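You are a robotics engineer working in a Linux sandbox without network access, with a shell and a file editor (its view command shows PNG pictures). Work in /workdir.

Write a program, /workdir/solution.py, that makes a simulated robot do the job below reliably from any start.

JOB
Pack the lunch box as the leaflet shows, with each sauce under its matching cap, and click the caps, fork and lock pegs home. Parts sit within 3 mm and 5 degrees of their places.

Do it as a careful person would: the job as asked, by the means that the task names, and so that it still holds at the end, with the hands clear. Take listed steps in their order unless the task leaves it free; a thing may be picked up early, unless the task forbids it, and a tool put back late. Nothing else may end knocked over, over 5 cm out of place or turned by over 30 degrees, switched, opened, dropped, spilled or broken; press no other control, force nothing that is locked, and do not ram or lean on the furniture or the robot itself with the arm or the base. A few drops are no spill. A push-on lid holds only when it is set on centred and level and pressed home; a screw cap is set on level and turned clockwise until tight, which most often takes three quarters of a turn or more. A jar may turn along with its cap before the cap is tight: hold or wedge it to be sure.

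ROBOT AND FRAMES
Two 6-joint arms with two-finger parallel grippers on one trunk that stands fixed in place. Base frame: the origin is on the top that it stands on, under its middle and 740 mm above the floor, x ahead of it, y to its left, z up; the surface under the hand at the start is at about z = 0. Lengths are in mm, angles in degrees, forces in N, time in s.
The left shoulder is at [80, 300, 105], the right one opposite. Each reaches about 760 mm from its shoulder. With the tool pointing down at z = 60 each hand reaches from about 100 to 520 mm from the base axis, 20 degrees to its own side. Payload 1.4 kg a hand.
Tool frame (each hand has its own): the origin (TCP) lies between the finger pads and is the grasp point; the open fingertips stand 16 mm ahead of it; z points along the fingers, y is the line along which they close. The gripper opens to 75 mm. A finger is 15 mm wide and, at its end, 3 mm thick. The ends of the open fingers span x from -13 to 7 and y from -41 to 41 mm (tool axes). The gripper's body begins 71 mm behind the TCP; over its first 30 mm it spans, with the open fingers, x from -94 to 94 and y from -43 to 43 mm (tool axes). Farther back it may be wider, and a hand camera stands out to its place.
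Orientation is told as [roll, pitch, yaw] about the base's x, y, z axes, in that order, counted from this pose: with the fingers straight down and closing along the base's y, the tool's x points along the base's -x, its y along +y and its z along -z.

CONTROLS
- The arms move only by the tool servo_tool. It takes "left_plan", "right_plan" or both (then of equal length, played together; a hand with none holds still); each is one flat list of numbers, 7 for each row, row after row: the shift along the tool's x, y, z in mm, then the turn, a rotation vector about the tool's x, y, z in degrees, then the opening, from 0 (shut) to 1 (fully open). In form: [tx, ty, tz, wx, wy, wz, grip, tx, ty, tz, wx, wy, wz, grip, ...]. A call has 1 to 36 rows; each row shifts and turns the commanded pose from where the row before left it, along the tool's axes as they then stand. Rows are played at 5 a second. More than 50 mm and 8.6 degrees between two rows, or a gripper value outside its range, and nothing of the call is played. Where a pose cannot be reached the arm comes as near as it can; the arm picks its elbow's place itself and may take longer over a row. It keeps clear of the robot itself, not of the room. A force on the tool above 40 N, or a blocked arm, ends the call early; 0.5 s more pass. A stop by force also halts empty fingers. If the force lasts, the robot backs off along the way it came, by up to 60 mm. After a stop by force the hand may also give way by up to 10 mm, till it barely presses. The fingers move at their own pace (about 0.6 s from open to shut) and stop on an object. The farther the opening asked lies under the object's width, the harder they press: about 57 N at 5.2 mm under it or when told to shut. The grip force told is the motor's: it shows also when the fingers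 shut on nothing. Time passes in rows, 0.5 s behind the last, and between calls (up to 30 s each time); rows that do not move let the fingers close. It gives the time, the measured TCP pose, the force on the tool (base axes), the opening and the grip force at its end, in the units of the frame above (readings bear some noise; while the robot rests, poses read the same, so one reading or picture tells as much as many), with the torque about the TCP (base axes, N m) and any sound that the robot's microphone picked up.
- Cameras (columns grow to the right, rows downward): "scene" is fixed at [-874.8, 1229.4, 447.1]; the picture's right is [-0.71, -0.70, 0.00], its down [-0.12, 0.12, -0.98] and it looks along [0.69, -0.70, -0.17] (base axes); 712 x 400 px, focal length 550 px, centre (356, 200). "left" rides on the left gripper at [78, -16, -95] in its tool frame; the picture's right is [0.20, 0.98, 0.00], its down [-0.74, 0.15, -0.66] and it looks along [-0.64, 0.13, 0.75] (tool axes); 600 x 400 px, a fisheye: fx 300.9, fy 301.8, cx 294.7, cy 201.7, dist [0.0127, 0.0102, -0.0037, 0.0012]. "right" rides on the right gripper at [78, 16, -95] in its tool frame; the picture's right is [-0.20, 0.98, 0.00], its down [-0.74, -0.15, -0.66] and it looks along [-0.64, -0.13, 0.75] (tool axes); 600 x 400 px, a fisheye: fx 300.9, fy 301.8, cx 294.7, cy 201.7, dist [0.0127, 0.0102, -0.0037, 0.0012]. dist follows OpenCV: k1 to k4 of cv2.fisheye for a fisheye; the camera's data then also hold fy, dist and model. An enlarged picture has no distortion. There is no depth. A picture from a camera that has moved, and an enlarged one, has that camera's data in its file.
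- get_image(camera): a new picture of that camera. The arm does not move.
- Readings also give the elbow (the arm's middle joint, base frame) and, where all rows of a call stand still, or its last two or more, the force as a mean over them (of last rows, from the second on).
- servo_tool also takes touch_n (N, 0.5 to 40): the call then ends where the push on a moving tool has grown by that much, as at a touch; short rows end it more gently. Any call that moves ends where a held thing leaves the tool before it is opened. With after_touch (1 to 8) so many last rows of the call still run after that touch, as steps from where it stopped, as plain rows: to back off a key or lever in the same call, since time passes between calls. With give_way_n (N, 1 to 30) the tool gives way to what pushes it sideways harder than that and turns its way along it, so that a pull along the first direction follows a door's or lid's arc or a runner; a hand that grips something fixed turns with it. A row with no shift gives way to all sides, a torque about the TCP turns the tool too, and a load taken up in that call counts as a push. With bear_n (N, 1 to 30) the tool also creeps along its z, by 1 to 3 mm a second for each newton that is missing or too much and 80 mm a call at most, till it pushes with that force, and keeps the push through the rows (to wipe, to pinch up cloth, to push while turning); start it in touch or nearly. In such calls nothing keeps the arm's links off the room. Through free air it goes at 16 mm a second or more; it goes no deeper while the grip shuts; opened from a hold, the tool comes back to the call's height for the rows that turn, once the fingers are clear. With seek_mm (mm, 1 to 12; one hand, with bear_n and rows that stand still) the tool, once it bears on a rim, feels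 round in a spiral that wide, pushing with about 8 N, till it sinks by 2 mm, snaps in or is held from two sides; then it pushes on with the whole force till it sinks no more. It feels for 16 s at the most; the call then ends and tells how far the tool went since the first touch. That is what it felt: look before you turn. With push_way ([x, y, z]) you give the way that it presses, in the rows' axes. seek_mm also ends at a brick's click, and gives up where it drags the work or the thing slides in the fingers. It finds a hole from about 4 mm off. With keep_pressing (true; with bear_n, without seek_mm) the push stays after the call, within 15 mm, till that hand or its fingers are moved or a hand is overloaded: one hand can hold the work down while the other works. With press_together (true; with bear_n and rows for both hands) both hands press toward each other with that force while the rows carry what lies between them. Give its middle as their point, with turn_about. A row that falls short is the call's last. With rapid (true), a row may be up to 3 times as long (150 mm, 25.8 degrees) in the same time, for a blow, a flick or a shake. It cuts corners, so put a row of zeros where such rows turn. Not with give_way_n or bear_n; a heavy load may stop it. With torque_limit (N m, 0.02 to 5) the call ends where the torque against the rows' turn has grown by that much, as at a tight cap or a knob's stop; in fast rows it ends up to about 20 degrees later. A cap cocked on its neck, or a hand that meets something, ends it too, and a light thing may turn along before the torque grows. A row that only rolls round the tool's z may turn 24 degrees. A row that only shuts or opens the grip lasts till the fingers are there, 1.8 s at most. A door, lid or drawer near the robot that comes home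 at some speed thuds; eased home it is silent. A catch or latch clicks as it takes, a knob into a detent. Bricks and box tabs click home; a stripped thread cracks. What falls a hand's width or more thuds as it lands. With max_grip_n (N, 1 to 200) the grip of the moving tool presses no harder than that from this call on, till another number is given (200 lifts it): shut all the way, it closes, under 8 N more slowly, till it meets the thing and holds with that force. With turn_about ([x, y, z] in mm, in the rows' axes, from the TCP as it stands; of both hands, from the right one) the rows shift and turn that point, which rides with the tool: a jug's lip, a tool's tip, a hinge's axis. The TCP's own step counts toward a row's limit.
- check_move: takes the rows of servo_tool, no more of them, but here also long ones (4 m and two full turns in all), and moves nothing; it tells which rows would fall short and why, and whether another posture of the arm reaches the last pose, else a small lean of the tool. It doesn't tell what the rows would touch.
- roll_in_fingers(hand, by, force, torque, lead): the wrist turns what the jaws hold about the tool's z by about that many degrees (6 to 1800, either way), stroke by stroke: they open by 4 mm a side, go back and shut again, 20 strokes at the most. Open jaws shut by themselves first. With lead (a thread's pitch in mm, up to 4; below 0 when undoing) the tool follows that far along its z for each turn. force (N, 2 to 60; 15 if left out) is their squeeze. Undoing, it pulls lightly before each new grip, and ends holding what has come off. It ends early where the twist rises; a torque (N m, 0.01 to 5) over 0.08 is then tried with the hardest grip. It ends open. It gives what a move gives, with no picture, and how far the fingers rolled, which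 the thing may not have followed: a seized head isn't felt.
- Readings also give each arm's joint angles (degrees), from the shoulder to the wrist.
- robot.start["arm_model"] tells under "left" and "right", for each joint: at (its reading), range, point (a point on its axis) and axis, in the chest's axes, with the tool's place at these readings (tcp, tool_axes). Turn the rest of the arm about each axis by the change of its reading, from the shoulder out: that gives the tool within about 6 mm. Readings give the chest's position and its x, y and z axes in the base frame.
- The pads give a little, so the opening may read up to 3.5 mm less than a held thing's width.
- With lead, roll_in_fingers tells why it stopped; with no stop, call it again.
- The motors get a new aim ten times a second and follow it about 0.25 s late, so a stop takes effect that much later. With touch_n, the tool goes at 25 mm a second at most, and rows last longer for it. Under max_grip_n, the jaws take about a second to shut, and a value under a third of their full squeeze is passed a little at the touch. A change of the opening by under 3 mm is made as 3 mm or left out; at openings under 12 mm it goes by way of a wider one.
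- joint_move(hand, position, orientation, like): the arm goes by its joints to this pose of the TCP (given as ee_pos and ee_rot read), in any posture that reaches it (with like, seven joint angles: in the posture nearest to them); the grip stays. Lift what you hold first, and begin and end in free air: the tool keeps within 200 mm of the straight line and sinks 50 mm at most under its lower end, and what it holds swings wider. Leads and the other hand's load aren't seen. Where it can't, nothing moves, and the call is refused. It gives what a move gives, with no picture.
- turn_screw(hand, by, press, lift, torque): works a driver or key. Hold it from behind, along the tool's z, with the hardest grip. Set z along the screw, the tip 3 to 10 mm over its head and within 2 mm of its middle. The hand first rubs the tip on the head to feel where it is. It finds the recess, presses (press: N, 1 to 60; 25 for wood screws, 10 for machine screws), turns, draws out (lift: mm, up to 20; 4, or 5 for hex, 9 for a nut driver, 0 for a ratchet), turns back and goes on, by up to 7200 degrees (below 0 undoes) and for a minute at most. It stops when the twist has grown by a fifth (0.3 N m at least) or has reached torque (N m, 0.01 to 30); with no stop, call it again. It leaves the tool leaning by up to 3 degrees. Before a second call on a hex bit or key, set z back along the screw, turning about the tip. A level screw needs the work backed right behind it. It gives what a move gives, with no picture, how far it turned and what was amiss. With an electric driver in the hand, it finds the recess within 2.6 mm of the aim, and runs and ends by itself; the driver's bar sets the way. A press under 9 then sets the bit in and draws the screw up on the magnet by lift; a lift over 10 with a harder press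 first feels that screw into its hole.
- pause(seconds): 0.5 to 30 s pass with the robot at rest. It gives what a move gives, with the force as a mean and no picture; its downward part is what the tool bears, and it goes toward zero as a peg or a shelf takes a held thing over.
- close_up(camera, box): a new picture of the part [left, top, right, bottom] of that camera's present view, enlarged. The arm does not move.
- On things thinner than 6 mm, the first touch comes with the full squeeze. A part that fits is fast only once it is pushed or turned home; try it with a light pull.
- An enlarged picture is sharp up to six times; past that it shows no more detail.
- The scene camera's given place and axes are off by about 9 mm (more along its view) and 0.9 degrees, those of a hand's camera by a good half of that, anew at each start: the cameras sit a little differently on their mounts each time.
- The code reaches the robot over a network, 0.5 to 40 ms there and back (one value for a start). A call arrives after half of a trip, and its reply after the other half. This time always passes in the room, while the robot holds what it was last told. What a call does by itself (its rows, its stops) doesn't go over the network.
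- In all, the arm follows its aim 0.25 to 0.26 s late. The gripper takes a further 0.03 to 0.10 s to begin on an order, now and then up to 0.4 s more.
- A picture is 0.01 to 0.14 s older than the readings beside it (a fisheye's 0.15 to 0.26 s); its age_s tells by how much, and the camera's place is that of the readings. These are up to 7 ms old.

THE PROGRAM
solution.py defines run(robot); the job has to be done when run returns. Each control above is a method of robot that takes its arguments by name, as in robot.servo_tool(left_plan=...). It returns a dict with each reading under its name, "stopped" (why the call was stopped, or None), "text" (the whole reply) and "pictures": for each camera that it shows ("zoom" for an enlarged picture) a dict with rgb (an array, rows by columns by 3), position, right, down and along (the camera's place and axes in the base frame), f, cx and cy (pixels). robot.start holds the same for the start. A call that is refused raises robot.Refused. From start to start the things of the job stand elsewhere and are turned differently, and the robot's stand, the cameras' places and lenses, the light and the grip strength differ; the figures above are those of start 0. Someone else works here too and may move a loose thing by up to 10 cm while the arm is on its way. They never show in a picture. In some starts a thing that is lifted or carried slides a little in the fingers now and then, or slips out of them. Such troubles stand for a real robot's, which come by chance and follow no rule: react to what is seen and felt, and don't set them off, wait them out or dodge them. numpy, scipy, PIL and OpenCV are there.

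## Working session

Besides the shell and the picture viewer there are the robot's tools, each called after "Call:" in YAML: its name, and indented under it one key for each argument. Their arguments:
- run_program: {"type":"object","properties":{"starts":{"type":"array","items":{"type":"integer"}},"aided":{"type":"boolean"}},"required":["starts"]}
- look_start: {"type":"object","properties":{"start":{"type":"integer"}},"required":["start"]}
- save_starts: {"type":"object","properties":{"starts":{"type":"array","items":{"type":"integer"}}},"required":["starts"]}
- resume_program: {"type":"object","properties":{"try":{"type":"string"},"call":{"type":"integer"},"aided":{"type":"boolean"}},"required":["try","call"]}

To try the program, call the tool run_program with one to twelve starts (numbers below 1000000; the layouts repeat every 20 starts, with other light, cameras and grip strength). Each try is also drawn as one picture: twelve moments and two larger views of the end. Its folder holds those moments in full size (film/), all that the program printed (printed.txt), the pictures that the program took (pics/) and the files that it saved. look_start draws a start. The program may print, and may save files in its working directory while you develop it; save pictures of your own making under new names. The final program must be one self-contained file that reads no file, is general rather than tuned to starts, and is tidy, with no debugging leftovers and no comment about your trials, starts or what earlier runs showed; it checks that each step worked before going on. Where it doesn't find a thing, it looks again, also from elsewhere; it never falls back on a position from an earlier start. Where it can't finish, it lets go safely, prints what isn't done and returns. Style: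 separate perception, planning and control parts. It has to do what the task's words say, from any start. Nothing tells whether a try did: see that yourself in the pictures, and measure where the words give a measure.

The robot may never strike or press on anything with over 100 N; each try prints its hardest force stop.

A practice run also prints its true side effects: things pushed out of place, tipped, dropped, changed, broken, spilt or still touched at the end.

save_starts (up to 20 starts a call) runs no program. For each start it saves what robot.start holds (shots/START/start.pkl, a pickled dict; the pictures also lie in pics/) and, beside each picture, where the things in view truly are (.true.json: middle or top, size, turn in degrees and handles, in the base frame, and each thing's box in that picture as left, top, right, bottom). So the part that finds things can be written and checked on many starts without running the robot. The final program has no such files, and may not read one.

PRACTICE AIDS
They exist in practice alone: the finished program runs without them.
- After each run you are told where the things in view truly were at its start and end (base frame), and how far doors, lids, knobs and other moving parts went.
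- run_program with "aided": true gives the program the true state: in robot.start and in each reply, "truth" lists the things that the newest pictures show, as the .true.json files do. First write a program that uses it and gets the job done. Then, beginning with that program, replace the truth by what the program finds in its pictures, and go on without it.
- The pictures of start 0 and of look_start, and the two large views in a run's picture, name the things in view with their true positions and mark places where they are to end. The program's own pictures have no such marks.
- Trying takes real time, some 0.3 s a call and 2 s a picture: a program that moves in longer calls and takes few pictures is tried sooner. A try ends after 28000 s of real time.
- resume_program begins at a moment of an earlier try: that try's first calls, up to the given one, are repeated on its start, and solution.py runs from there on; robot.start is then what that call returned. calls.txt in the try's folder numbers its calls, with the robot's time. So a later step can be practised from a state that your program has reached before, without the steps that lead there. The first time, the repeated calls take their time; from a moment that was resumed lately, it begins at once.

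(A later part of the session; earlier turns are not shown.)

```bash
cd /workdir && ls -la src dev runs && cat build.sh && cat src/a_geometry.py src/b_models.py
```

```text
dev:
total 484
drwxr-xr-x 2 agent agent   4096 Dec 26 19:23 .
drwxr-xr-x 9 agent agent   4096 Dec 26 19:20 ..
-rw-r--r-- 1 agent agent   4283 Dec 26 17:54 base.py
-rw-r--r-- 1 agent agent  11251 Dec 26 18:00 core.py
-rw-r--r-- 1 agent agent   1210 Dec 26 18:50 f1.py
-rw-r--r-- 1 agent agent   7335 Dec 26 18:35 fd.pkl
-rw-r--r-- 1 agent agent   1277 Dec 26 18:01 g1.py
-rw-r--r-- 1 agent agent    605 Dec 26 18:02 g2.py
-rw-r--r-- 1 agent agent   2888 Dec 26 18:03 g3.py
-rw-r--r-- 1 agent agent   2608 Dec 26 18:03 g4.py
-rw-r--r-- 1 agent agent   2897 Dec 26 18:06 g5.py
-rw-r--r-- 1 agent agent   1975 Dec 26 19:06 g6.py
-rw-r--r-- 1 agent agent   1489 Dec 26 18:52 g7.py
-rw-r--r-- 1 agent agent   1312 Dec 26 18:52 g7b.py
-rw-r--r-- 1 agent agent   6106 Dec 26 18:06 geo.py
-rw-r--r-- 1 agent agent   1961 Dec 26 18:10 k1.py
-rw-r--r-- 1 agent agent 316934 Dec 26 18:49 k2.pkl
-rw-r--r-- 1 agent agent   2358 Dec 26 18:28 k2.py
-rw-r--r-- 1 agent agent    527 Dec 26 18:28 k3.py
-rw-r--r-- 1 agent agent   1386 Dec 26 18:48 k4.py
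-rw-r--r-- 1 agent agent    453 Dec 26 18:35 k5.py
-rw-r--r-- 1 agent agent   2103 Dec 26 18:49 k6.py
-rw-r--r-- 1 agent agent    421 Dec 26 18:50 k7.py
-rw-r--r-- 1 agent agent   2863 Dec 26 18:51 k8.py
-rw-r--r-- 1 agent agent   1183 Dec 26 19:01 k9.py
-rw-r--r-- 1 agent agent   1553 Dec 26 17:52 kin0.py
-rw-r--r-- 1 agent agent   5225 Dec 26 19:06 lib.py
-rw-r--r-- 1 agent agent    748 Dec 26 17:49 mont.py
-rw-r--r-- 1 agent agent   1771 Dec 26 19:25 record.py
-rw-r--r-- 1 agent agent    407 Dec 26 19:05 s1.py
-rw-r--r-- 1 agent agent   2281 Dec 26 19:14 s2.py
-rw-r--r-- 1 agent agent   4973 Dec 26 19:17 s3.py
-rw-r--r-- 1 agent agent    612 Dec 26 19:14 s4.py
-rw-r--r-- 1 agent agent    381 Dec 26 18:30 t1.py
-rw-r--r-- 1 agent agent   1050 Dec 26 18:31 t2.py
-rw-r--r-- 1 agent agent    601 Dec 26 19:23 x1.py
-rw-r--r-- 1 agent agent   1829 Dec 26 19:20 x_stiff.py

runs:
total 60
drwxr-xr-x 15 agent agent 4096 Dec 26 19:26 .
drwxr-xr-x  9 agent agent 4096 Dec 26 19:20 ..
drwxr-xr-x  3 agent agent 4096 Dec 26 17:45 002_start1
drwxr-xr-x  4 agent agent 4096 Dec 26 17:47 003_start4
drwxr-xr-x  3 agent agent 4096 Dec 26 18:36 004_start4
drwxr-xr-x  3 agent agent 4096 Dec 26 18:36 005_start4
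drwxr-xr-x  3 agent agent 4096 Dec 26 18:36 006_start4
drwxr-xr-x  3 agent agent 4096 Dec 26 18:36 007_start4
drwxr-xr-x  3 agent agent 4096 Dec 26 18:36 008_start15
drwxr-xr-x  4 agent agent 4096 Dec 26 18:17 009_start4
drwxr-xr-x  3 agent agent 4096 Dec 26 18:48 011_start13
drwxr-xr-x  3 agent agent 4096 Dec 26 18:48 011_start16
drwxr-xr-x  3 agent agent 4096 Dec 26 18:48 011_start4
drwxr-xr-x  4 agent agent 4096 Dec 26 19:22 012_start0
drwxr-xr-x  4 agent agent 4096 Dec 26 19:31 013_start0

src:
total 96
drwxr-xr-x 2 agent agent  4096 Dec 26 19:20 .
drwxr-xr-x 9 agent agent  4096 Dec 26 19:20 ..
-rw-r--r-- 1 agent agent  6591 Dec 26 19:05 a_geometry.py
-rw-r--r-- 1 agent agent 10021 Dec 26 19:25 b_models.py
-rw-r--r-- 1 agent agent 15083 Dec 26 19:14 c_vision.py
-rw-r--r-- 1 agent agent 12221 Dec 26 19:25 d_estimate.py
-rw-r--r-- 1 agent agent 13420 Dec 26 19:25 e_plan.py
-rw-r--r-- 1 agent agent  5152 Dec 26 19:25 f_control.py
-rw-r--r-- 1 agent agent 13206 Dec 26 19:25 g_job.py
#!/bin/bash
# build.sh [final] [extra file]
cd /workdir
cat src/[a-z]_*.py > solution.py
if [ "$1" != final ]; then [ -n "$1" ] && cat "$1" >> solution.py; cat dev/record.py >> solution.py; fi
python3 -m py_compile solution.py && wc -l solution.py
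"""Packs the lunch box as its leaflet shows.

Lengths are in mm, angles in degrees and forces in N. A pose is a 4 x 4 matrix.
The file has five parts: geometry and models, perception, planning, control, and the job.
"""
import itertools
from dataclasses import dataclass, field
from functools import lru_cache

import cv2
import numpy as np
from scipy.linalg import block_diag
from scipy.spatial import ConvexHull
from scipy.spatial.transform import Rotation

# ======================================================================================
# Geometry
# ======================================================================================


def turn(vector):
    """Rotation matrix of a rotation vector."""
    return cv2.Rodrigues(np.radians(np.asarray(vector, float)))[0]


def turn_of(matrix):
    """Rotation vector of a rotation matrix."""
    return np.degrees(Rotation.from_matrix(matrix).as_rotvec())


def pose(place=(0, 0, 0), axes=np.eye(3)):
    frame = np.eye(4)
    frame[:3, :3], frame[:3, 3] = axes, place
    return frame


def flat_pose(x, y, z, yaw=0.0):
    return pose((x, y, z), turn((0, 0, yaw)))


def pose_of(six):
    return pose(six[:3], turn(six[3:6]))


def six_of(frame):
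    return np.r_[frame[:3, 3], turn_of(frame[:3, :3])]


def inverse(frame):
    return pose(-frame[:3, :3].T @ frame[:3, 3], frame[:3, :3].T)


def carry(frame, points):
    return np.asarray(points, float) @ frame[:3, :3].T + frame[:3, 3]


def shifted(frame, shift):
    """The pose moved along the base's axes."""
    return pose(frame[:3, 3] + shift, frame[:3, :3])


def adjoint(frame):
    """Takes a small shift and turn, given in the axes of frame, to the axes that frame is given in."""
    axes = frame[:3, :3]
    return np.block([[axes, np.radians(np.cross(frame[:3, 3], axes.T).T)], [np.zeros((3, 3)), axes]])


def yaw_of(frame):
    return np.degrees(np.arctan2(frame[1, 0], frame[0, 0]))


def tilt_of(frame):
    return np.degrees(np.arccos(np.clip(frame[2, 2], -1, 1)))


def wrap(angle, period=360.0):
    return (angle + period / 2) % period - period / 2


def ramp(value, low, high):
    return np.clip((value - low) / (high - low), 0, 1)


def slopes(function, count, step=0.01):
    """Derivatives of a vector function of count numbers, at zero."""
    middle = function(np.zeros(count))
    return np.array([(function(row) - middle) / step for row in np.eye(count) * step]).T


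class Solid:
    """A convex body, the hull of the given corners. One without a colour only hides things."""

    def __init__(self, corners, colour=None, flat=False):
        self.corners, self.colour, self.flat = np.asarray(corners, float), colour, flat
        hull = ConvexHull(self.corners)
        self.middle = self.corners[hull.vertices].mean(0)
        self.radius = np.linalg.norm(self.corners - self.middle, axis=1).max()
        self.faces = hull.equations
        self.planes = np.unique(hull.equations.round(5), axis=0)
        face, side = np.nonzero(np.arange(len(hull.simplices))[:, None] < hull.neighbors)
        self.between = np.c_[face, hull.neighbors[face, side]]
        self.edges = np.c_[hull.simplices[face, (side + 1) % 3], hull.simplices[face, (side + 2) % 3]]

    def moved(self, frame):
        return Solid(carry(frame, self.corners), self.colour, self.flat)

    def outline(self, eye, spacing):
        """Points on the outline seen from eye, spacing radians apart, and the outward way at each."""
        front = self.faces[:, :3] @ eye + self.faces[:, 3] > 0
        edges = self.edges[front[self.between[:, 0]] != front[self.between[:, 1]]]
        if not len(edges):
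            return np.zeros((0, 3)), np.zeros((0, 3))
        a, b = self.corners[edges[:, 0]] - eye, self.corners[edges[:, 1]] - eye
        out = np.cross(a, b)
        span = np.linalg.norm(out, axis=1)
        out *= (-np.sign(out @ (self.middle - eye)) / (span + 1e-9))[:, None]
        span = np.arctan2(span, (a * b).sum(1))
        ends = np.cumsum(span)
        at = np.arange(spacing / 2, ends[-1], spacing)
        edge = np.searchsorted(ends, at)
        share = ((ends[edge] - at) / span[edge])[:, None]
        return eye + a[edge] * share + b[edge] * (1 - share), out[edge]

    def entry(self, eye, points):
        """How far toward each point (1 at the point) a ray from eye enters; inf where it misses."""
        rays, centre = points - eye, self.middle - eye
        near_by = (rays @ centre) ** 2 >= (centre @ centre - self.radius ** 2) * (rays ** 2).sum(1)
        result = np.full(len(points), np.inf)
        if near_by.any():
            above = self.planes[:, :3] @ eye + self.planes[:, 3]
            rate = rays[near_by] @ self.planes[:, :3].T
            cross = -above / np.where(np.abs(rate) < 1e-9, 1e-9, rate)
            near = np.where(rate < 0, cross, 0).max(1).clip(0)
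            far = np.where(rate >= 0, cross, np.inf).min(1)
            result[near_by] = np.where(near < far, near, np.inf)
        return result

    def distance(self, points):
        """How far each point lies outside the farthest face; below zero inside."""
        return (points @ self.planes[:, :3].T + self.planes[:, 3]).max(1)


def level(ring, z):
    return np.c_[ring, np.full(len(ring), z)]


def rounded(x0, x1, y0, y1, radius):
    angles = np.linspace(0, np.pi / 2, 5)
    centres = [(x1 - radius, y1 - radius), (x0 + radius, y1 - radius),
               (x0 + radius, y0 + radius), (x1 - radius, y0 + radius)]
    return np.concatenate([centre + radius * np.c_[np.cos(angles + i * np.pi / 2), np.sin(angles + i * np.pi / 2)]
                           for i, centre in enumerate(centres)])


def block(x0, x1, y0, y1, z0, z1, colour=None, radius=0.0, bevel=0.0, flat=False):
    """An upright block with rounded corners and bevelled top and bottom edges."""
    (x0, x1), (y0, y1) = sorted((x0, x1)), sorted((y0, y1))
    rings = [level(rounded(x0 + cut, x1 - cut, y0 + cut, y1 - cut, max(radius - cut, 0)), z)
             for cut, z in ((bevel, z0), (0, z0 + bevel), (0, z1 - bevel), (bevel, z1))]
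    return Solid(np.concatenate(rings), colour, flat)


def lathe(profile, colour=None, x=0.0, y=0.0, flat=False):
    """An upright round body from pairs of radius and height."""
    angles = np.arange(28) * 2 * np.pi / 28
    ring = np.c_[np.cos(angles), np.sin(angles)]
    return Solid(np.concatenate([level((x, y) + radius * ring, z) for radius, z in profile]), colour, flat)


def disc(radius, z, colour, x=0.0, y=0.0):
    """A round patch on a level face."""
    return lathe([(radius, z - 0.05), (radius, z)], colour, x, y, flat=True)


# ======================================================================================
# Models: the arms
# ======================================================================================

SIDES = {"left": 1, "right": -1}
JOINT_RANGE = np.array([[-148, 173], [-88, 118], [2, 175], [-88, 88], [2, 178], [-118, 118]])
FLANGE = pose((166.3, 0, -44), [[0, 0, 1], [0, 1, 0], [-1, 0, 0]])
DOWN = pose(axes=np.diag([-1.0, 1.0, -1.0]))
FULL_OPENING = 75.0


def shoulder(side):
    return np.array([60.0, 300.0 * side, 105.0])


def chain(side, angles):
    """The tool's pose at these joint angles, and the frame and axis of each joint."""
    links = [(shoulder(side), (0, 0, -side), 0), ((20, 0, 0), (0, 1, 0), 0), ((0, 0, 264), (0, 1, 0), 90),
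             ((245, 0, 60), (0, 1, 0), 0), ((74.05, 0, 0), (0, 0, side), 90), ((0, 0, 0), (-side, 0, 0), 0)]
    frame, joints = np.eye(4), []
    for (place, axis, zero), angle in zip(links, angles):
        frame = frame @ pose(place, turn(np.multiply(axis, angle - zero)))
        joints.append((frame, np.array(axis, float)))
    return frame @ FLANGE, joints


def joints_for(side, tools):
    """Joint angles for one tool pose or an array of them; nan beyond the arm's length."""
    x, y, z = (tools[..., :3, i] for i in range(3))
    wrist = tools[..., :3, 3] - 166.3 * z - 44.0 * x - shoulder(side)
    azimuth = np.arctan2(wrist[..., 1], wrist[..., 0])
    left = np.stack([-np.sin(azimuth), np.cos(azimuth), 0 * azimuth], -1)
    pitch = np.arctan2(-z[..., 2], z[..., 0] * left[..., 1] - z[..., 1] * left[..., 0])
    out = np.hypot(wrist[..., 0], wrist[..., 1]) - 20 - 74.05 * np.cos(pitch)
    up = wrist[..., 2] + 74.05 * np.sin(pitch)
    span = np.hypot(out, up)
    cosine = (264 ** 2 + span ** 2 - 245 ** 2 - 60 ** 2) / (2 * 264 * span)
    upper = np.arctan2(out, up) - np.arccos(np.where(np.abs(cosine) < 1, cosine, np.nan))
    fore = np.arctan2(264 * np.cos(upper) - up, out - 264 * np.sin(upper)) + np.arctan2(60, 245)
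    yaw = np.arcsin((z * left).sum(-1))
    roll = np.arctan2(-(x * left).sum(-1), (y * left).sum(-1))
    return np.degrees(np.stack([-side * azimuth, upper, np.pi / 2 + fore - upper, pitch - fore,
                                np.pi / 2 + side * yaw, side * roll], -1))


def camera_mount(side):
    along, right = np.array([-0.643, 0.133 * side, 0.754]), np.array([0.2026 * side, 0.979, 0])
    along /= np.linalg.norm(along)
    down = np.cross(along, right) / np.linalg.norm(np.cross(along, right))
    return pose((77.9, -16.1 * side, -94.7), np.c_[np.cross(down, along), down, along])


@dataclass(eq=False)
class Shape:
    """The solids whose outlines show in a picture, and those that take up room if they are others."""
    looks: list
    bulk: list = None

    def __post_init__(self):
        self.bulk = self.bulk or [solid for solid in self.looks if not solid.flat]
        self.corners = np.concatenate([solid.corners for solid in self.bulk])
        self.radius = np.linalg.norm(self.corners[:, :2], axis=1).max()
        self.height = self.corners[:, 2].max()


# Cross-sections of a finger in the tool's axes: z, its two edges in x, and its thickness.
FINGER = [(16, -4, 4.4, 2.8), (15, -5.3, 5.4, 3), (5, -14.6, 5.4, 4.7), (-3, -21.6, 5.4, 6.2),
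          (-10, -27.8, 5.4, 7.1), (-23, -39.6, 5.4, 12.2), (-43, -87.6, 5.4, 20.6), (-53, -93.6, 5.4, 24.7)]


def finger_sections(opening):
    """The four corners of each cross-section of each finger."""
    sections = []
    for z, back, front, thickness in FINGER:
        inner = max(0, -0.066 * z)
        sections.append([(front, inner, z), (front, thickness, z), (back, inner, z),
                         (back, inner + 0.7 * (thickness - inner), z)])
    one = np.array(sections) + (0, opening / 2, 0)
    return np.array([one, one * (1, -1, 1)])


@lru_cache(maxsize=None)
def hand_shape(opening):
    fingers = [Solid(np.r_[a, b], "dark") for finger in finger_sections(opening) for a, b in zip(finger, finger[1:])]
    return Shape(fingers, fingers + [block(-130, 6.4, -90, 90, -120, -48), block(-80, 6.4, -40, 40, -260, -120)])


@lru_cache(maxsize=None)
def hand_points(opening):
    """Points along the edges of the fingers and under the gripper's body."""
    edges = [np.linspace(a, b, int((a[0, 2] - b[0, 2]) / 2) + 2).reshape(-1, 3)
             for finger in finger_sections(opening) for a, b in zip(finger, finger[1:])]
    body = np.mgrid[-94:105:8j, -43:43:4j, -71:-71:1j].reshape(3, -1).T
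    return np.concatenate(edges + [body])


# ======================================================================================
# Models: the things. Each has its origin in the middle of its foot and its length along x.
# ======================================================================================

BOTH = (1, -1)


@dataclass(eq=False)
class Kind:
    """A sort of thing; turned by its period it is the same again, and a round one has none."""
    name: str
    shape: Shape
    period: float
    mark: tuple = None  # a colour, and the height at which its middle has that colour
    vagueness: float = 1.0  # how loosely its outline follows the model
    rest: float = 0.0  # the height of the rests that it may lie on


def walls(x, y, thickness, z0, z1, colour):
    return ([block(s * x, s * (x - thickness), -y + 3, y - 3, z0, z1, colour) for s in BOTH]
            + [block(-x + 3, x - 3, s * y, s * (y - thickness), z0, z1, colour) for s in BOTH])


def tray_shape():
    rings = [level(rounded(-145 + cut, 145 - cut, -130 + cut, 130 - cut, 12 - cut), z) for cut, z in ((1.7, 0), (0, 11), (1, 12.3))]
    return Shape([Solid(np.concatenate(rings), "grey")],
                 walls(144, 129, 3, 1, 13, "grey") + [block(-142, 142, -127, 127, 1, 4, "grey", 10)])


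def box_shape():
    rings = [level(rounded(-95 + cut, 95 - cut, -75 + cut, 75 - cut, 9.9 - cut), z)
             for cut, z in ((4.7, 0), (0, 4.7), (0, 65.3), (0.7, 66))]
    ears = [block(-14.9, 14.9, s * 73, s * 98.9, 56.3, 66, "teal") for s in BOTH]
    holes = [disc(4.5, 66, "hole", 0, s * 88) for s in BOTH]
    ribs = [block(s * 86, s * 92, -1, 11, 4, 54, "teal") for s in BOTH] + [block(47, 59, -72, -66, 4, 54, "teal")]
    shell = walls(95, 75, 3, 4.7, 66, "teal") + [block(-91, 91, -71, 71, 0.7, 4, "teal", 6)]
    return Shape([Solid(np.concatenate(rings), "teal")] + ears + holes, shell + ears + ribs)


def ice_pack_shape():
    lobe = block(29.7, 77.7, -23.5, 23.5, 0, 16, None, 6.4, 1.5).corners
    neck = [(x, s * (y - cut), z) for x, y in ((19.9, 14.5), (29.7, 23.5)) for s in BOTH
            for cut, z in ((1.5, 0), (0, 1.5), (0, 14.5), (1.5, 16))]
    lobes = [Solid(np.r_[lobe[lobe[:, 0] > 60], neck] * (s, 1, 1), "blue") for s in BOTH]
    return Shape(lobes + [block(-23, 23, -14.5, 14.5, 0, 16, "blue", 0, 1.5)])


def wrap_shape():
    def piece(colour, *profile):
        angles = np.arange(20) * np.pi / 10
        return Solid([(x, 18.5 * size * np.cos(a), 16 + 16 * size * np.sin(a)) for x, size in profile for a in angles], colour)
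    return Shape([piece("red", (-6, 1), (6, 1))] + [piece("white", (6 * s, 1), (36 * s, 1)) for s in BOTH]
                 + [piece("green", (36 * s, 0.97), (60 * s, 0.97), (67.7 * s, 0.78)) for s in BOTH])


def divider_shape(length):
    return Shape([block(-length / 2, length / 2, -2, 2, 0, 50.7, "white"), block(-15, 15, -6, 6, 36, 51.7, "white", 2, 2)])


def pot_shape(colour):
    return Shape([disc(16.8, 38.5, colour)], [lathe([(18, 0), (18, 44)], "clear")])


def cap_shape(colour):
    profile = [(20.45, 0), (20.45, 11), (19.5, 12)]
    if colour == "white":  # in the shade its side is as grey as the tray
        return Shape([lathe(profile[1:], colour)], [lathe(profile)])
    return Shape([lathe(profile, colour)])


def shaker_shape():
    top = [(10.45, 33.8), (10.45, 45.7), (7.8, 49)]
    return Shape([lathe([(10.5, 12), (10.5, 34)], "pink"), lathe(top, "metal"), disc(8, 49, "metal")],
                 [lathe([(10.45, 0), (10.45, 33.8)], "pink"), lathe(top)])


def lid_shape():
    ears = [block(-14.8, 14.8, s * 73, s * 98.9, 9.2, 10.8, "white") for s in BOTH]
    fittings = [block(-31.7, 31.7, -3.3, 11.1, 10.8, 31, "teal", 3, 2.5), block(-18, 18, -51.6, -32.5, 10.8, 19.2, "teal")]
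    looks = [block(-95, 95, -75, 75, 9.2, 10.8, "white", 10, 0.6)] + ears + fittings
    return Shape(looks + [disc(5, 10.8, "hole", 0, s * 88) for s in BOTH], looks + [block(-91, 91, -71, 71, 0, 9.2, None, 7)])


def fork_shape():
    def plate(*corners):
        return Solid([(x, y, z) for x, y in corners for z in (3, 3.7)], "green")
    head = plate(*[(x, s * y) for x, y in ((21, 6.1), (32.2, 11.9), (44, 11.9)) for s in BOTH])
    tines = [plate((43, s * 11.9), (43, s * 5.9), (64, s * 10.2), (64, s * 8)) for s in BOTH]
    middle = plate((43, 3), (43, -3), (64, 1), (64, -1))
    return Shape([block(-63.8, 21.5, -5.7, 5.7, 0, 10.8, "green", 1.3, 1.3), head, middle] + tines)


def peg_shape():
    head = lathe([(7.85, 13.3), (8.85, 14.3), (8.85, 27.1), (6.4, 30)], "orange")
    return Shape([head], [head, lathe([(4.3, 0), (4.3, 13.3)])])


POT_RINGS = [(-68, -36), (-22, -36), (24, -36)]
SAUCES = {"red": "ketchup", "yellow": "mustard", "white": "mayo"}
TRAY = Kind("tray", tray_shape(), 180, vagueness=8)
BOX = Kind("lunch box", box_shape(), 180, ("teal", 30))
ICE_PACK = Kind("ice pack", ice_pack_shape(), 180, ("blue", 12))
WRAP = Kind("wrap", wrap_shape(), 180, ("red", 28), 4)
LONG_DIVIDER = Kind("long divider", divider_shape(182), 180, ("white", 45))
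SHORT_DIVIDER = Kind("short divider", divider_shape(73), 180, ("white", 45))
POTS = {colour: Kind(f"{sauce} pot", pot_shape(colour), 0, (colour, 38.5)) for colour, sauce in SAUCES.items()}
CAPS = {colour: Kind(f"{colour} cap", cap_shape(colour), 0, (colour, 10)) for colour in SAUCES}
SHAKER = Kind("shaker", shaker_shape(), 0, ("pink", 20), 2)
LID = Kind("lid", lid_shape(), 360, ("teal", 25))
FORK = Kind("fork", fork_shape(), 360, ("green", 8), rest=7)
PEG = Kind("lock peg", peg_shape(), 0, ("orange", 23))
```

```bash
cd /workdir && cat src/c_vision.py
```

```text
# ======================================================================================
# Perception: pictures
# ======================================================================================

GAMMA = 1.8
# Each colour as log(red / green) and log(blue / green), and what its brightness counts for.
COLOURS = {
    "teal": (-0.85, 0.0, 0.0), "blue": (-0.7, 0.4, 0.0), "green": (-0.25, -0.8, 0.0),
    "red": (1.1, -0.05, 0.0), "orange": (0.6, -0.6, 0.0), "yellow": (0.2, -1.25, 0.0),
    "pink": (0.6, 0.25, 0.0), "grey": (0.0, 0.05, 0.0),
    "white": (0.0, -0.05, 0.7), "dark": (0.0, 0.0, -0.7), "hole": (None, None, -0.7),
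}


def unlikeness(rgb, colour):
    """How far each pixel is from the named colour. Only differences of it count for white and dark."""
    r, g, b = np.moveaxis(np.log(rgb + 12.0), -1, 0)
    red, blue, light = COLOURS[colour]
    hue = 0 if red is None else np.hypot(r - g - red, b - g - blue)
    return hue - light * (g - (5.3 if light > 0 else 4.0))


def ends_colour(colour, inner, outer):
    """From 0 to 1, how surely the colour ends between two pixels. Metal mirrors any colour."""
    if colour == "metal":
        return 0.7 * ramp(np.abs(np.log((inner + 12) / (outer + 12))).max(-1), 0.04, 0.25)
    inner, outer = unlikeness(inner, colour), unlikeness(outer, colour)
    return ramp(outer - inner, 0.03, 0.22) * ramp(-inner, -1.15, -0.6)


def colour_gains(picture):
    """Gains that take out a hand camera's colour cast, judged by the dark grey gripper."""
    pixels = picture["rgb"][300:395, 100:500].reshape(-1, 3).astype(float)
    brightness = pixels.sum(1)
    low, high = np.percentile(brightness, (10, 45))
    tint = pixels[(brightness >= low) & (brightness <= high)].mean(0)
    return (tint[1] / tint) ** 0.7


class View:
    """A picture with its lens, its colours balanced by the given gains."""

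    def __init__(self, picture, gains=(1, 1, 1)):
        light = cv2.GaussianBlur(picture["rgb"].astype(np.float32) ** GAMMA, (0, 0), 0.7)
        self.rgb = light ** (1 / GAMMA) * np.float32(gains)
        self.focal = np.array([picture["f"], picture.get("fy", picture["f"])])
        self.centre = np.array([picture["cx"], picture["cy"]]) - 0.5
        self.bend = np.r_[picture["dist"][::-1], 1] if picture.get("model") == "fisheye" else None

    def pixels(self, points):
        """Where points in the camera's axes appear."""
        side, ahead = points[..., :2], points[..., 2]
        if self.bend is None:
            return self.centre + self.focal * side / np.maximum(ahead, 1e-3)[..., None]
        off = np.linalg.norm(side, axis=-1) + 1e-9
        angle = np.arctan2(off, ahead)
        bent = angle * np.polyval(self.bend, np.minimum(angle, 1.5) ** 2)
        return self.centre + self.focal * side * (bent / off)[..., None]

    def shows(self, pixels, margin=4):
        size = np.array(self.rgb.shape[1::-1])
        inside = ((pixels >= margin) & (pixels <= size - 1 - margin)).all(-1)
        if self.bend is not None:
            inside &= np.linalg.norm(pixels - self.centre, axis=-1) < 322 - margin
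        return inside

    def colours(self, pixels):
        pixels = pixels.astype(np.float32)
        return cv2.remap(self.rgb, pixels[..., 0], pixels[..., 1], cv2.INTER_LINEAR, borderMode=cv2.BORDER_REPLICATE)

    def covered(self, shapes, colour=None):
        """A mask of the pixels that the given (shape, frame) take up, or only their parts of one colour."""
        mask = np.zeros(self.rgb.shape[:2], np.uint8)
        for shape, frame in shapes:
            for solid in shape.bulk if colour is None else [s for s in shape.looks if s.colour == colour]:
                points = carry(frame, solid.outline(inverse(frame)[:3, 3], 0.01)[0])
                points = points[points[:, 2] > 0.2 * np.linalg.norm(points, axis=1)]
                if len(points) > 2:
                    cv2.fillConvexPoly(mask, cv2.convexHull(self.pixels(points).round().astype(np.int32)), 1)
        return cv2.dilate(mask, np.ones((5, 5), np.uint8)) > 0

    def borders(self, pixels, normals, colour, reach, count=4):
        """For each pixel, the clearest places along its normal where the colour ends, and their worth."""
        steps = np.arange(-reach - 3, reach + 3.1, 0.5)
        line = pixels[:, None] + steps[None, :, None] * normals[:, None]
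        beside = 1.2 * (normals[:, ::-1] * (1, -1))[:, None]
        rgb = (self.colours(line - beside) + self.colours(line) + self.colours(line + beside)) / 3
        light = rgb ** GAMMA
        change = light[:, 7:-5] - light[:, 5:-7]
        grey = change.mean(-1)
        slope = np.sqrt(grey ** 2 + 3 * ((change - grey[..., None]) ** 2).mean(-1))
        contrast = slope / (GAMMA * ((light[:, :-12] + light[:, 12:]).mean(-1) / 2 + 1) ** (1 - 1 / GAMMA))
        inner, outer = (rgb[:, :-12] + rgb[:, 2:-10]) / 2, (rgb[:, 12:] + rgb[:, 10:-2]) / 2
        worth = ends_colour(colour, inner, outer) * ramp(contrast, 1.2, 6)
        worth[:, 1:-1] *= (slope[:, 1:-1] >= slope[:, :-2]) & (slope[:, 1:-1] > slope[:, 2:])
        worth[:, [0, -1]] = 0
        best = np.argsort(-worth * contrast ** 0.3, axis=1)[:, :count].clip(1, slope.shape[1] - 2)
        row = np.arange(len(best))[:, None]
        before, at, after = slope[row, best - 1], slope[row, best], slope[row, best + 1]
        fine = (0.25 * (after - before) / np.maximum(2 * at - before - after, 1e-6)).clip(-0.25, 0.25)
        contrast = contrast[row, best]
        worth = worth[row, best] * (contrast / (contrast.max(1, keepdims=True) + 1e-6)) ** 0.5
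        return steps[6:-6][best] + fine, worth * (np.diff(best, axis=1, prepend=-1) != 0)


class Contour:
    """The visible outline of a shape at frame (camera axes); others lists (shape, frame) that may hide it."""

    def __init__(self, view, shape, frame, others=(), spacing=4.0, clipped=True):
        eye, drawn = inverse(frame)[:3, 3], shape.looks
        found = [solid.outline(eye, spacing / view.focal[0]) for solid in drawn]
        points, out = np.concatenate([f[0] for f in found]), np.concatenate([f[1] for f in found])
        owners = np.repeat(np.arange(len(drawn)), [len(f[0]) for f in found])
        keep = view.shows(view.pixels(carry(frame, points))) | (not clipped)
        points, out, owners = points[keep], out[keep], owners[keep]
        colours = np.array([solid.colour for solid in drawn])[owners]
        distance = np.linalg.norm(points - eye, axis=1)
        pixel = out * (distance / view.focal[0])[:, None]
        keep = np.ones(len(points), bool)
        for index, (other, there) in enumerate([(shape, frame), *others]):
            change = inverse(there) @ frame
            origin = carry(change, eye)
            outer = carry(change, points + pixel * (3.5 if index else 2.5))
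            inner = carry(change, points - pixel * (3.5 if index else 0.5))
            for solid in other.bulk:
                alike, behind = colours == solid.colour, solid.entry(origin, outer)
                keep &= ~(alike & np.isfinite(behind))
                if index or solid.colour != "clear":
                    keep &= alike & (index == 0) | (np.minimum(behind, solid.entry(origin, inner)) > 1 - 4.0 / distance)
        self.points, self.colours, self.owners = points[keep], colours[keep], owners[keep]
        self.scale = view.focal[0] / distance[keep]
        self.pixels = view.pixels(carry(frame, self.points))
        along = view.pixels(carry(frame, self.points + 1e-3 * np.cross(out[keep], self.points - eye))) - self.pixels
        across = view.pixels(carry(frame, self.points + 0.1 * out[keep])) - self.pixels
        normals = along[:, ::-1] * (1, -1) / (np.linalg.norm(along, axis=1)[:, None] + 1e-12)
        self.normals = normals * np.sign((across * normals).sum(1))[:, None]

    def borders(self, view, reach):
        offsets, worth = np.zeros((2, len(self.points), 4))
        for colour in set(self.colours):
            mine = self.colours == colour
            offsets[mine], worth[mine] = view.borders(self.pixels[mine], self.normals[mine], colour, reach)
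        return offsets, worth


@dataclass
class Match:
    """A correction of a thing's pose (in its own axes), and how well the outline bears it out."""
    change: np.ndarray
    prior: np.ndarray  # the covariance of the pose before
    spread: np.ndarray  # and after
    support: float = 0.0  # the share of the visible outline that was found
    length: float = 0.0  # its length
    surprise: float = 0.0  # the correction's square, measured by the prior

    def good(self):
        return self.support > 0.55 and self.length > 15 and self.surprise < 40

    def sure(self):
        return self.good() and self.support > 0.72 and self.surprise < 20


def guesses(rates, offsets, worth, spread, noise, count=120):
    """Pose corrections that each agree with a few borders drawn by chance."""
    dice = np.random.default_rng(len(rates))
    changes, spreads = np.zeros((count, len(spread))), np.tile(spread, (count, 1, 1))
    chance = worth.max(1) + 1e-6
    for _ in range(14):
        point = dice.choice(len(rates), count, p=chance / chance.sum())
        pull = np.einsum("hij,hj->hi", spreads, rates[point])
        variance = (pull * rates[point]).sum(1) + (2 * noise[point]) ** 2
        miss = offsets[point] - (rates[point] * changes).sum(1)[:, None]
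        odds = np.c_[worth[point] * np.exp(-0.5 * miss ** 2 / variance[:, None]), np.full(count, 0.05)]
        drawn = (odds.cumsum(1) < dice.random(count)[:, None] * odds.sum(1)[:, None]).sum(1)
        gain = pull * ((drawn < miss.shape[1]) / variance)[:, None]
        changes += gain * miss[np.arange(count), np.minimum(drawn, miss.shape[1] - 1)][:, None]
        spreads -= gain[:, :, None] * pull[:, None, :]
    return changes


def refine(changes, rates, offsets, worth, stiffness, noise, weight, widths):
    """Draws each correction toward the borders near it; gives them with their merits and information."""
    for width in widths:
        miss = offsets - (changes @ rates.T)[:, :, None]
        near = worth * np.exp(-0.5 * (miss / (width * noise[:, None])) ** 2)
        share = near / (near.sum(2, keepdims=True) + 0.15) * (weight / noise ** 2)[:, None]
        information = np.einsum("hn,ni,nj->hij", share.sum(2), rates, rates, optimize=True) + stiffness
        changes = np.linalg.solve(information, ((share * offsets).sum(2) @ rates)[..., None])[..., 0]
    merit = 2 * weight * np.log1p(near.max(2) / 0.15).sum(1) - 0.5 * ((changes @ stiffness) * changes).sum(1)
    return changes, merit, information


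def match(view, shape, frame, spread, others=()):
    """Fits a thing's outline to the picture, starting from frame with the covariance spread."""
    prior = block_diag(spread, 1.0)
    stiffness, change = np.linalg.inv(prior), np.zeros(7)
    for widest in (45, 10, 4, 2.5):
        contour = Contour(view, shape, frame @ pose_of(change), others)
        if len(contour.points) < 8:
            return Match(np.zeros(6), spread, spread)
        rates = slopes(lambda step: (view.pixels(carry(frame @ pose_of(change[:6] + step), contour.points))
                                     * contour.normals).sum(1), 6)
        rates = np.c_[rates, np.hypot(0.15, 0.07 * contour.scale)]
        noise = np.hypot(0.3, 0.12 * contour.scale)
        doubt = np.sqrt(((rates @ prior) * rates).sum(1)).max()
        reach = np.ceil(np.clip(3 * doubt + 2, 2.5, widest))
        offsets, worth = contour.borders(view, reach)
        offsets += (rates[:, :6] @ change[:6])[:, None]
        weight = min(0.5, 40 / len(rates))
        changes = change[None]
        if reach > 4:
            changes = np.r_[changes, guesses(rates, offsets, worth, prior, noise)]
            changes, merit, _ = refine(changes, rates, offsets, worth, stiffness, noise, weight, (4,))
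            changes = changes[np.argsort(-merit)[:12]]
        changes, merit, information = refine(changes, rates, offsets, worth, stiffness, noise, weight, (3, 2, 1.5, 1.5))
        change = changes[merit.argmax()]
    found = ((np.abs(offsets - (rates @ change)[:, None]) < 2.5 * noise[:, None]) & (worth > 0.15)).any(1)
    return Match(change[:6], spread, np.linalg.inv(information[merit.argmax()])[:6, :6],
                 found.mean(), (4.0 / contour.scale[found]).sum(), change @ stiffness @ change)


def sample(layer, pixels):
    columns, rows = np.moveaxis(pixels.round().astype(int), -1, 0)
    return layer[rows.clip(0, layer.shape[0] - 1), columns.clip(0, layer.shape[1] - 1)]


def likely_poses(view, camera, kind, places, step, hands, known, count=5):
    """The upright poses on a grid of places at which the picture shows most of the kind's outline.

    What the hands hide is left out, and so is colour that the known things account for.
    """
    to_camera, hidden = inverse(camera), view.covered(hands)
    colours = {solid.colour for solid in kind.shape.looks}
    taken = {colour: view.covered(known, colour) for colour in colours}
    if kind.mark:
        colour, height = kind.mark
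        alike = cv2.dilate(((unlikeness(view.rgb, colour) < 0.75) & ~taken[colour]).astype(np.uint8), np.ones((3, 3), np.uint8))
        pixels = view.pixels(carry(to_camera, places + (0, 0, height)))
        places = places[view.shows(pixels) & (sample(alike, pixels) > 0)]
    turn_step = min(20, np.degrees(1.6 * step / kind.shape.radius))
    yaws = np.linspace(0, kind.period, int(kind.period / turn_step) + 1, endpoint=False)
    tiles = np.unique(places[:, :2] // (30 * step), axis=0, return_inverse=True)[1].ravel()
    scored = []
    for tile, yaw in itertools.product(set(tiles), yaws):
        spots = places[tiles == tile]
        frame = to_camera @ flat_pose(*spots.mean(0), yaw)
        whole = Contour(view, kind.shape, frame, spacing=max(3, kind.shape.radius / 10), clipped=False)
        if len(whole.points) < 8:
            continue
        pixels = view.pixels(carry(frame, whole.points) + ((spots - spots.mean(0)) @ camera[:3, :3])[:, None])
        across = whole.normals * np.maximum(0.8 * step * whole.scale, 2)[:, None]
        visible = view.shows(pixels) & ~sample(hidden, pixels)
        worth = np.zeros(visible.shape)
        for colour in colours:
            mine = whole.colours == colour
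            inner, outer = pixels[:, mine] - across[mine], pixels[:, mine] + across[mine]
            worth[:, mine] = ends_colour(colour, sample(view.rgb, inner), sample(view.rgb, outer))
            worth[:, mine] *= ~sample(taken[colour], inner)
        scores = (worth * visible).sum(1) / (0.75 * visible.sum(1) + 0.25 * visible.shape[1])
        scored += [(scores[i], spots[i], yaw) for i in np.argsort(-scores)[:10] if scores[i] > 0.25]
    best = []
    for _, spot, yaw in sorted(scored, key=lambda entry: -entry[0]):
        if len(best) < count and all(np.linalg.norm(spot - other) > 3 * step
                                     or abs(wrap(yaw - turned, kind.period or 360)) > 3 * turn_step for other, turned in best):
            best.append((spot, yaw))
    return [flat_pose(*spot, yaw) for spot, yaw in best]
```

```bash
cd /workdir && cat src/d_estimate.py
```

```text
# ======================================================================================
# Perception: where the arms and the things are
# ======================================================================================

# Doubts are standard deviations of a shift (x, y, z) and a turn (about x, y, z).
SLACK = np.array([0.5, 0.5, 0.5, 0.12, 0.12, 0.12])
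PICTURE_DOUBT = np.array([0.1, 0.1, 0.1, 0.08, 0.08, 0.05])
BASE_BACKLASH = 0.12


class Belief:
    """A Kalman filter over the errors of all poses, the arms' own included."""

    def __init__(self):
        self.nodes, self.spread = [], np.zeros((0, 0))

    def enrol(self, node):
        self.nodes.append(node)
        self.spread = np.pad(self.spread, (0, 6))
        return slice(len(self.spread) - 6, len(self.spread))

    def between(self, camera, node):
        """How the errors move node as the camera sees it, and the covariance of that."""
        frame = node.pose
        rates = node.rates(frame) - camera.rates(frame)
        return rates, rates @ self.spread @ rates.T + np.diag((node.vagueness * PICTURE_DOUBT) ** 2)

    def learn(self, camera, node, found):
        """Takes in a match of node, whatever prior it was made with."""
        inv = np.linalg.inv
        rates, prior = self.between(camera, node)
        after = inv(inv(found.spread) - inv(found.prior) + inv(prior))
        gain = self.spread @ rates.T @ inv(prior)
        change = after @ inv(found.spread) @ found.change
        goal = inverse(camera.pose) @ node.pose @ pose_of(rates @ gain @ change)
        for _ in range(3):
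            for each in self.nodes:
                each.correct(gain[each.slot] @ change)
            change = six_of(inverse(node.pose) @ camera.pose @ goal)
        self.spread -= gain @ (prior - after) @ gain.T
        self.spread = (self.spread + self.spread.T) / 2


class Node:
    """An uncertain pose relative to a parent that carries it along, or to the base frame."""
    vagueness = 1.0

    def __init__(self, belief, parent, local, doubt):
        self.belief, self.slot = belief, belief.enrol(self)
        self.reset(parent, local, doubt)

    @property
    def pose(self):
        return self.parent.pose @ self.local if self.parent else self.local

    def own_rates(self, frame):
        return adjoint(inverse(frame) @ self.pose)

    def rates(self, frame):
        """How each error of the belief moves this node, in the axes of frame."""
        rates = self.parent.rates(frame) if self.parent else np.zeros((6, len(self.belief.spread)))
        rates[:, self.slot] = self.own_rates(frame)
        return rates

    def correct(self, change):
        self.local = self.local @ pose_of(change)

    def reset(self, parent, local, doubt):
        self.parent, self.local = parent, local
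        self.fade(0, doubt)

    def fade(self, share, doubt):
        """Keeps only a share of what was known of this error; the rest is new, with this doubt."""
        self.belief.spread[self.slot] *= share
        self.belief.spread[:, self.slot] *= share
        self.loosen(np.sqrt(1 - share ** 2) * np.array(doubt))

    def loosen(self, doubt, frame=None):
        """Adds doubt, given in the node's own axes or in those of frame."""
        spread = np.diag(doubt) if frame is None else adjoint(inverse(self.pose) @ frame) * doubt
        self.belief.spread[self.slot, self.slot] += spread @ spread.T

    def attach(self, parent):
        """Hands the node to another parent, where it is."""
        frame, change = self.pose, np.eye(len(self.belief.spread))
        change[self.slot] = self.rates(frame) - (parent.rates(frame) if parent else 0)
        self.belief.spread = change @ self.belief.spread @ change.T
        self.parent, self.local = parent, inverse(parent.pose) @ frame if parent else frame


class Joints(Node):
    """An arm's joints; their errors are the offsets of their readings."""

    def __init__(self, belief, foot, side, angles):
        super().__init__(belief, foot, np.eye(4), (0.7, 1, 1, 3, 3, 4))
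        self.side, self.angles, self.offsets, self.stand = side, angles, np.zeros(6), inverse(foot.local)
        self.correct(0)

    def own_rates(self, frame):
        root = inverse(frame) @ self.parent.pose @ self.stand
        return np.array([adjoint(root @ joint)[:, 3:] @ axis for joint, axis in self.axes]).T

    def correct(self, change):
        self.offsets = self.offsets + change
        tool, self.axes = chain(self.side, self.angles + self.offsets)
        self.local = self.stand @ tool


def angles_read(reply, name):
    axes = Rotation.from_euler("xyz", reply[f"{name}_ee_rot"], degrees=True).as_matrix()
    return joints_for(SIDES[name], pose(reply[f"{name}_ee_pos"], axes) @ DOWN)


class Hand:
    """Where an arm's tool and camera truly are, as far as readings and pictures tell."""

    def __init__(self, belief, name, start):
        self.name, self.side = name, SIDES[name]
        foot = Node(belief, None, pose(shoulder(self.side) * (1, 1, 0)), (10, 7, 6, 0.5, 1, 0.1))
        self.joints = Joints(belief, foot, self.side, angles_read(start, name))
        self.flange = Node(belief, self.joints, np.eye(4), (0.3, 0.3, 2.5, 0.1, 0.1, 0.1))
        self.tool = Node(belief, self.flange, np.eye(4), SLACK)
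        self.camera = Node(belief, self.tool, camera_mount(self.side), (3.5, 3.5, 6.5, 0.3, 0.3, 0.3))
        self.gains = colour_gains(start["pictures"][name])
        self.read(start)

    def read(self, reply):
        angles = angles_read(reply, self.name)
        angles[0] += np.clip(self.joints.angles[0] - angles[0], -BASE_BACKLASH, BASE_BACKLASH)
        share = np.exp(-np.linalg.norm(angles - self.joints.angles) / 40)
        self.joints.angles, self.opening = angles, reply[f"{self.name}_width"]
        self.joints.correct(0)
        self.tool.local = pose_of(share * six_of(self.tool.local))
        self.tool.fade(share, SLACK)

    @property
    def shape(self):
        return hand_shape(round(max(self.opening, 0) * 5) / 5)

    def angles_for(self, tools):
        """The readings at which the tool truly has these poses."""
        root = self.joints.parent.pose @ self.joints.stand
        return joints_for(self.side, inverse(root) @ tools @ inverse(self.flange.local @ self.tool.local)) - self.joints.offsets

    def tool_at(self, angles):
        root = self.joints.parent.pose @ self.joints.stand
        return root @ chain(self.side, angles + self.joints.offsets)[0] @ self.flange.local @ self.tool.local


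class Thing(Node):
    """A thing of the job. It counts as found for as long as pictures bear out its pose."""

    def __init__(self, belief, kind):
        super().__init__(belief, None, np.eye(4), np.zeros(6))
        self.kind, self.name, self.shape, self.vagueness = kind, kind.name, kind.shape, kind.vagueness
        self.found = False

    def spin(self, yaw):
        """Turns the frame of a thing that looks the same either way, and carries nothing."""
        change = np.eye(len(self.belief.spread))
        change[self.slot, self.slot] = adjoint(flat_pose(0, 0, 0, -yaw))
        self.belief.spread = change @ self.belief.spread @ change.T
        self.local = self.local @ flat_pose(0, 0, 0, yaw)


class World:
    """The hands and the things, kept up to date from pictures."""

    def __init__(self, start):
        self.belief = Belief()
        self.hands = {name: Hand(self.belief, name, start) for name in SIDES}
        self.things = []

    def add(self, kind):
        self.things.append(Thing(self.belief, kind))
        return self.things[-1]

    def others(self, *left_out):
        return [thing for thing in self.things if thing.found and thing not in left_out]

    def floor(self, places):
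        """The height of what lies under each place: a tray or the table."""
        height = np.zeros(len(places))
        for tray in self.others():
            if tray.kind is TRAY:
                inside = tray.shape.looks[0].distance(carry(inverse(tray.pose), level(places[:, :2], 7))) < 0
                height[inside] = 4
        return height

    def hand_shapes(self, camera):
        return [(hand.shape, inverse(camera.pose) @ hand.tool.pose) for hand in self.hands.values()]

    def thing_shapes(self, camera, left_out):
        return [(thing.shape, inverse(camera.pose) @ thing.pose) for thing in self.others(left_out)]

    def sight(self, hand, view, thing):
        others = self.hand_shapes(hand.camera) + self.thing_shapes(hand.camera, thing)
        prior = self.belief.between(hand.camera, thing)[1]
        return match(view, thing.shape, inverse(hand.camera.pose) @ thing.pose, prior, others)

    def see_fingers(self, hand, view):
        """Learns how the camera sits on the hand from the outline of the fingers."""
        prior = self.belief.between(hand.camera, hand.tool)[1]
        found = match(view, hand.shape, inverse(hand.camera.local), prior)
        if found.support > 0.5:
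            self.belief.learn(hand.camera, hand.tool, found)

    def see(self, hand, view, thing, shaken=None):
        """Updates a thing that is about where it is expected; failing that, tries with the doubt shaken."""
        before = self.belief.spread.copy()
        found = self.sight(hand, view, thing)
        if shaken is not None and not found.sure():
            thing.loosen(*shaken)
            again = self.sight(hand, view, thing)
            if again.good() and again.support > found.support + 0.1:
                found = again
            else:
                self.belief.spread = before
        if found.good():
            self.belief.learn(hand.camera, thing, found)
        return found

    def search(self, hand, view, thing, middle, radius):
        """Looks for a thing that stands upright on the table or a tray within radius of middle."""
        step = np.clip(thing.shape.radius / 16, 2.5, 10)
        places = np.mgrid[-radius:radius:step, -radius:radius:step].reshape(2, -1).T
        places = places[np.linalg.norm(places, axis=1) < radius] + middle[:2]
        before, thing.found = thing.pose, False
        places = level(places, self.floor(places) + 0.75 * thing.kind.rest)
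        frames = likely_poses(view, hand.camera.pose, thing.kind, places, step,
                              self.hand_shapes(hand.camera), self.thing_shapes(hand.camera, thing))
        rise, tilt, turns = 0.2 + 0.4 * thing.kind.rest, 12 / thing.shape.radius, bool(thing.kind.period)
        tried = []
        for frame in frames:
            if thing.kind.period == 180 and abs(wrap(yaw_of(frame) - yaw_of(before))) > 90:
                frame = frame @ flat_pose(0, 0, 0, 180)
            thing.reset(None, frame, (step, step, rise, tilt, tilt, 6 * turns))
            found = self.sight(hand, view, thing)
            if found.sure() and found.length > 2 * thing.shape.radius:
                tried.append((found, frame))
        thing.reset(None, before, np.zeros(6))
        if tried:
            found, frame = max(tried, key=lambda entry: entry[0].support - 0.004 * entry[0].surprise)
            thing.reset(None, frame, (200, 200, rise, tilt, tilt, 60 * turns))
            self.belief.learn(hand.camera, thing, found)
            thing.found = True
        return thing.found

    def read_marks(self, hand, view, box):
        """The colours that mark the three rings, or None. Turns the box's frame so that they lie at -y."""
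        camera = inverse(box.pose) @ hand.camera.pose
        hidden = view.covered(self.hand_shapes(hand.camera))
        for way in BOTH:
            spots = level(way * np.array(POT_RINGS), 4.5)
            pixels = view.pixels(carry(inverse(camera), spots))
            blocked = np.min([solid.entry(camera[:3, 3], spots) for solid in box.shape.bulk], axis=0) < 1
            if (view.shows(pixels) & ~sample(hidden, pixels) & ~blocked).all():
                rgb = sample(view.rgb, pixels)
                colours = min(itertools.permutations(SAUCES), key=lambda order: sum(map(unlikeness, rgb, order)))
                if all(unlikeness(pixel, colour) < unlikeness(pixel, "teal") for pixel, colour in zip(rgb, colours)):
                    box.spin(90 - 90 * way)
                    return colours
        return None
```

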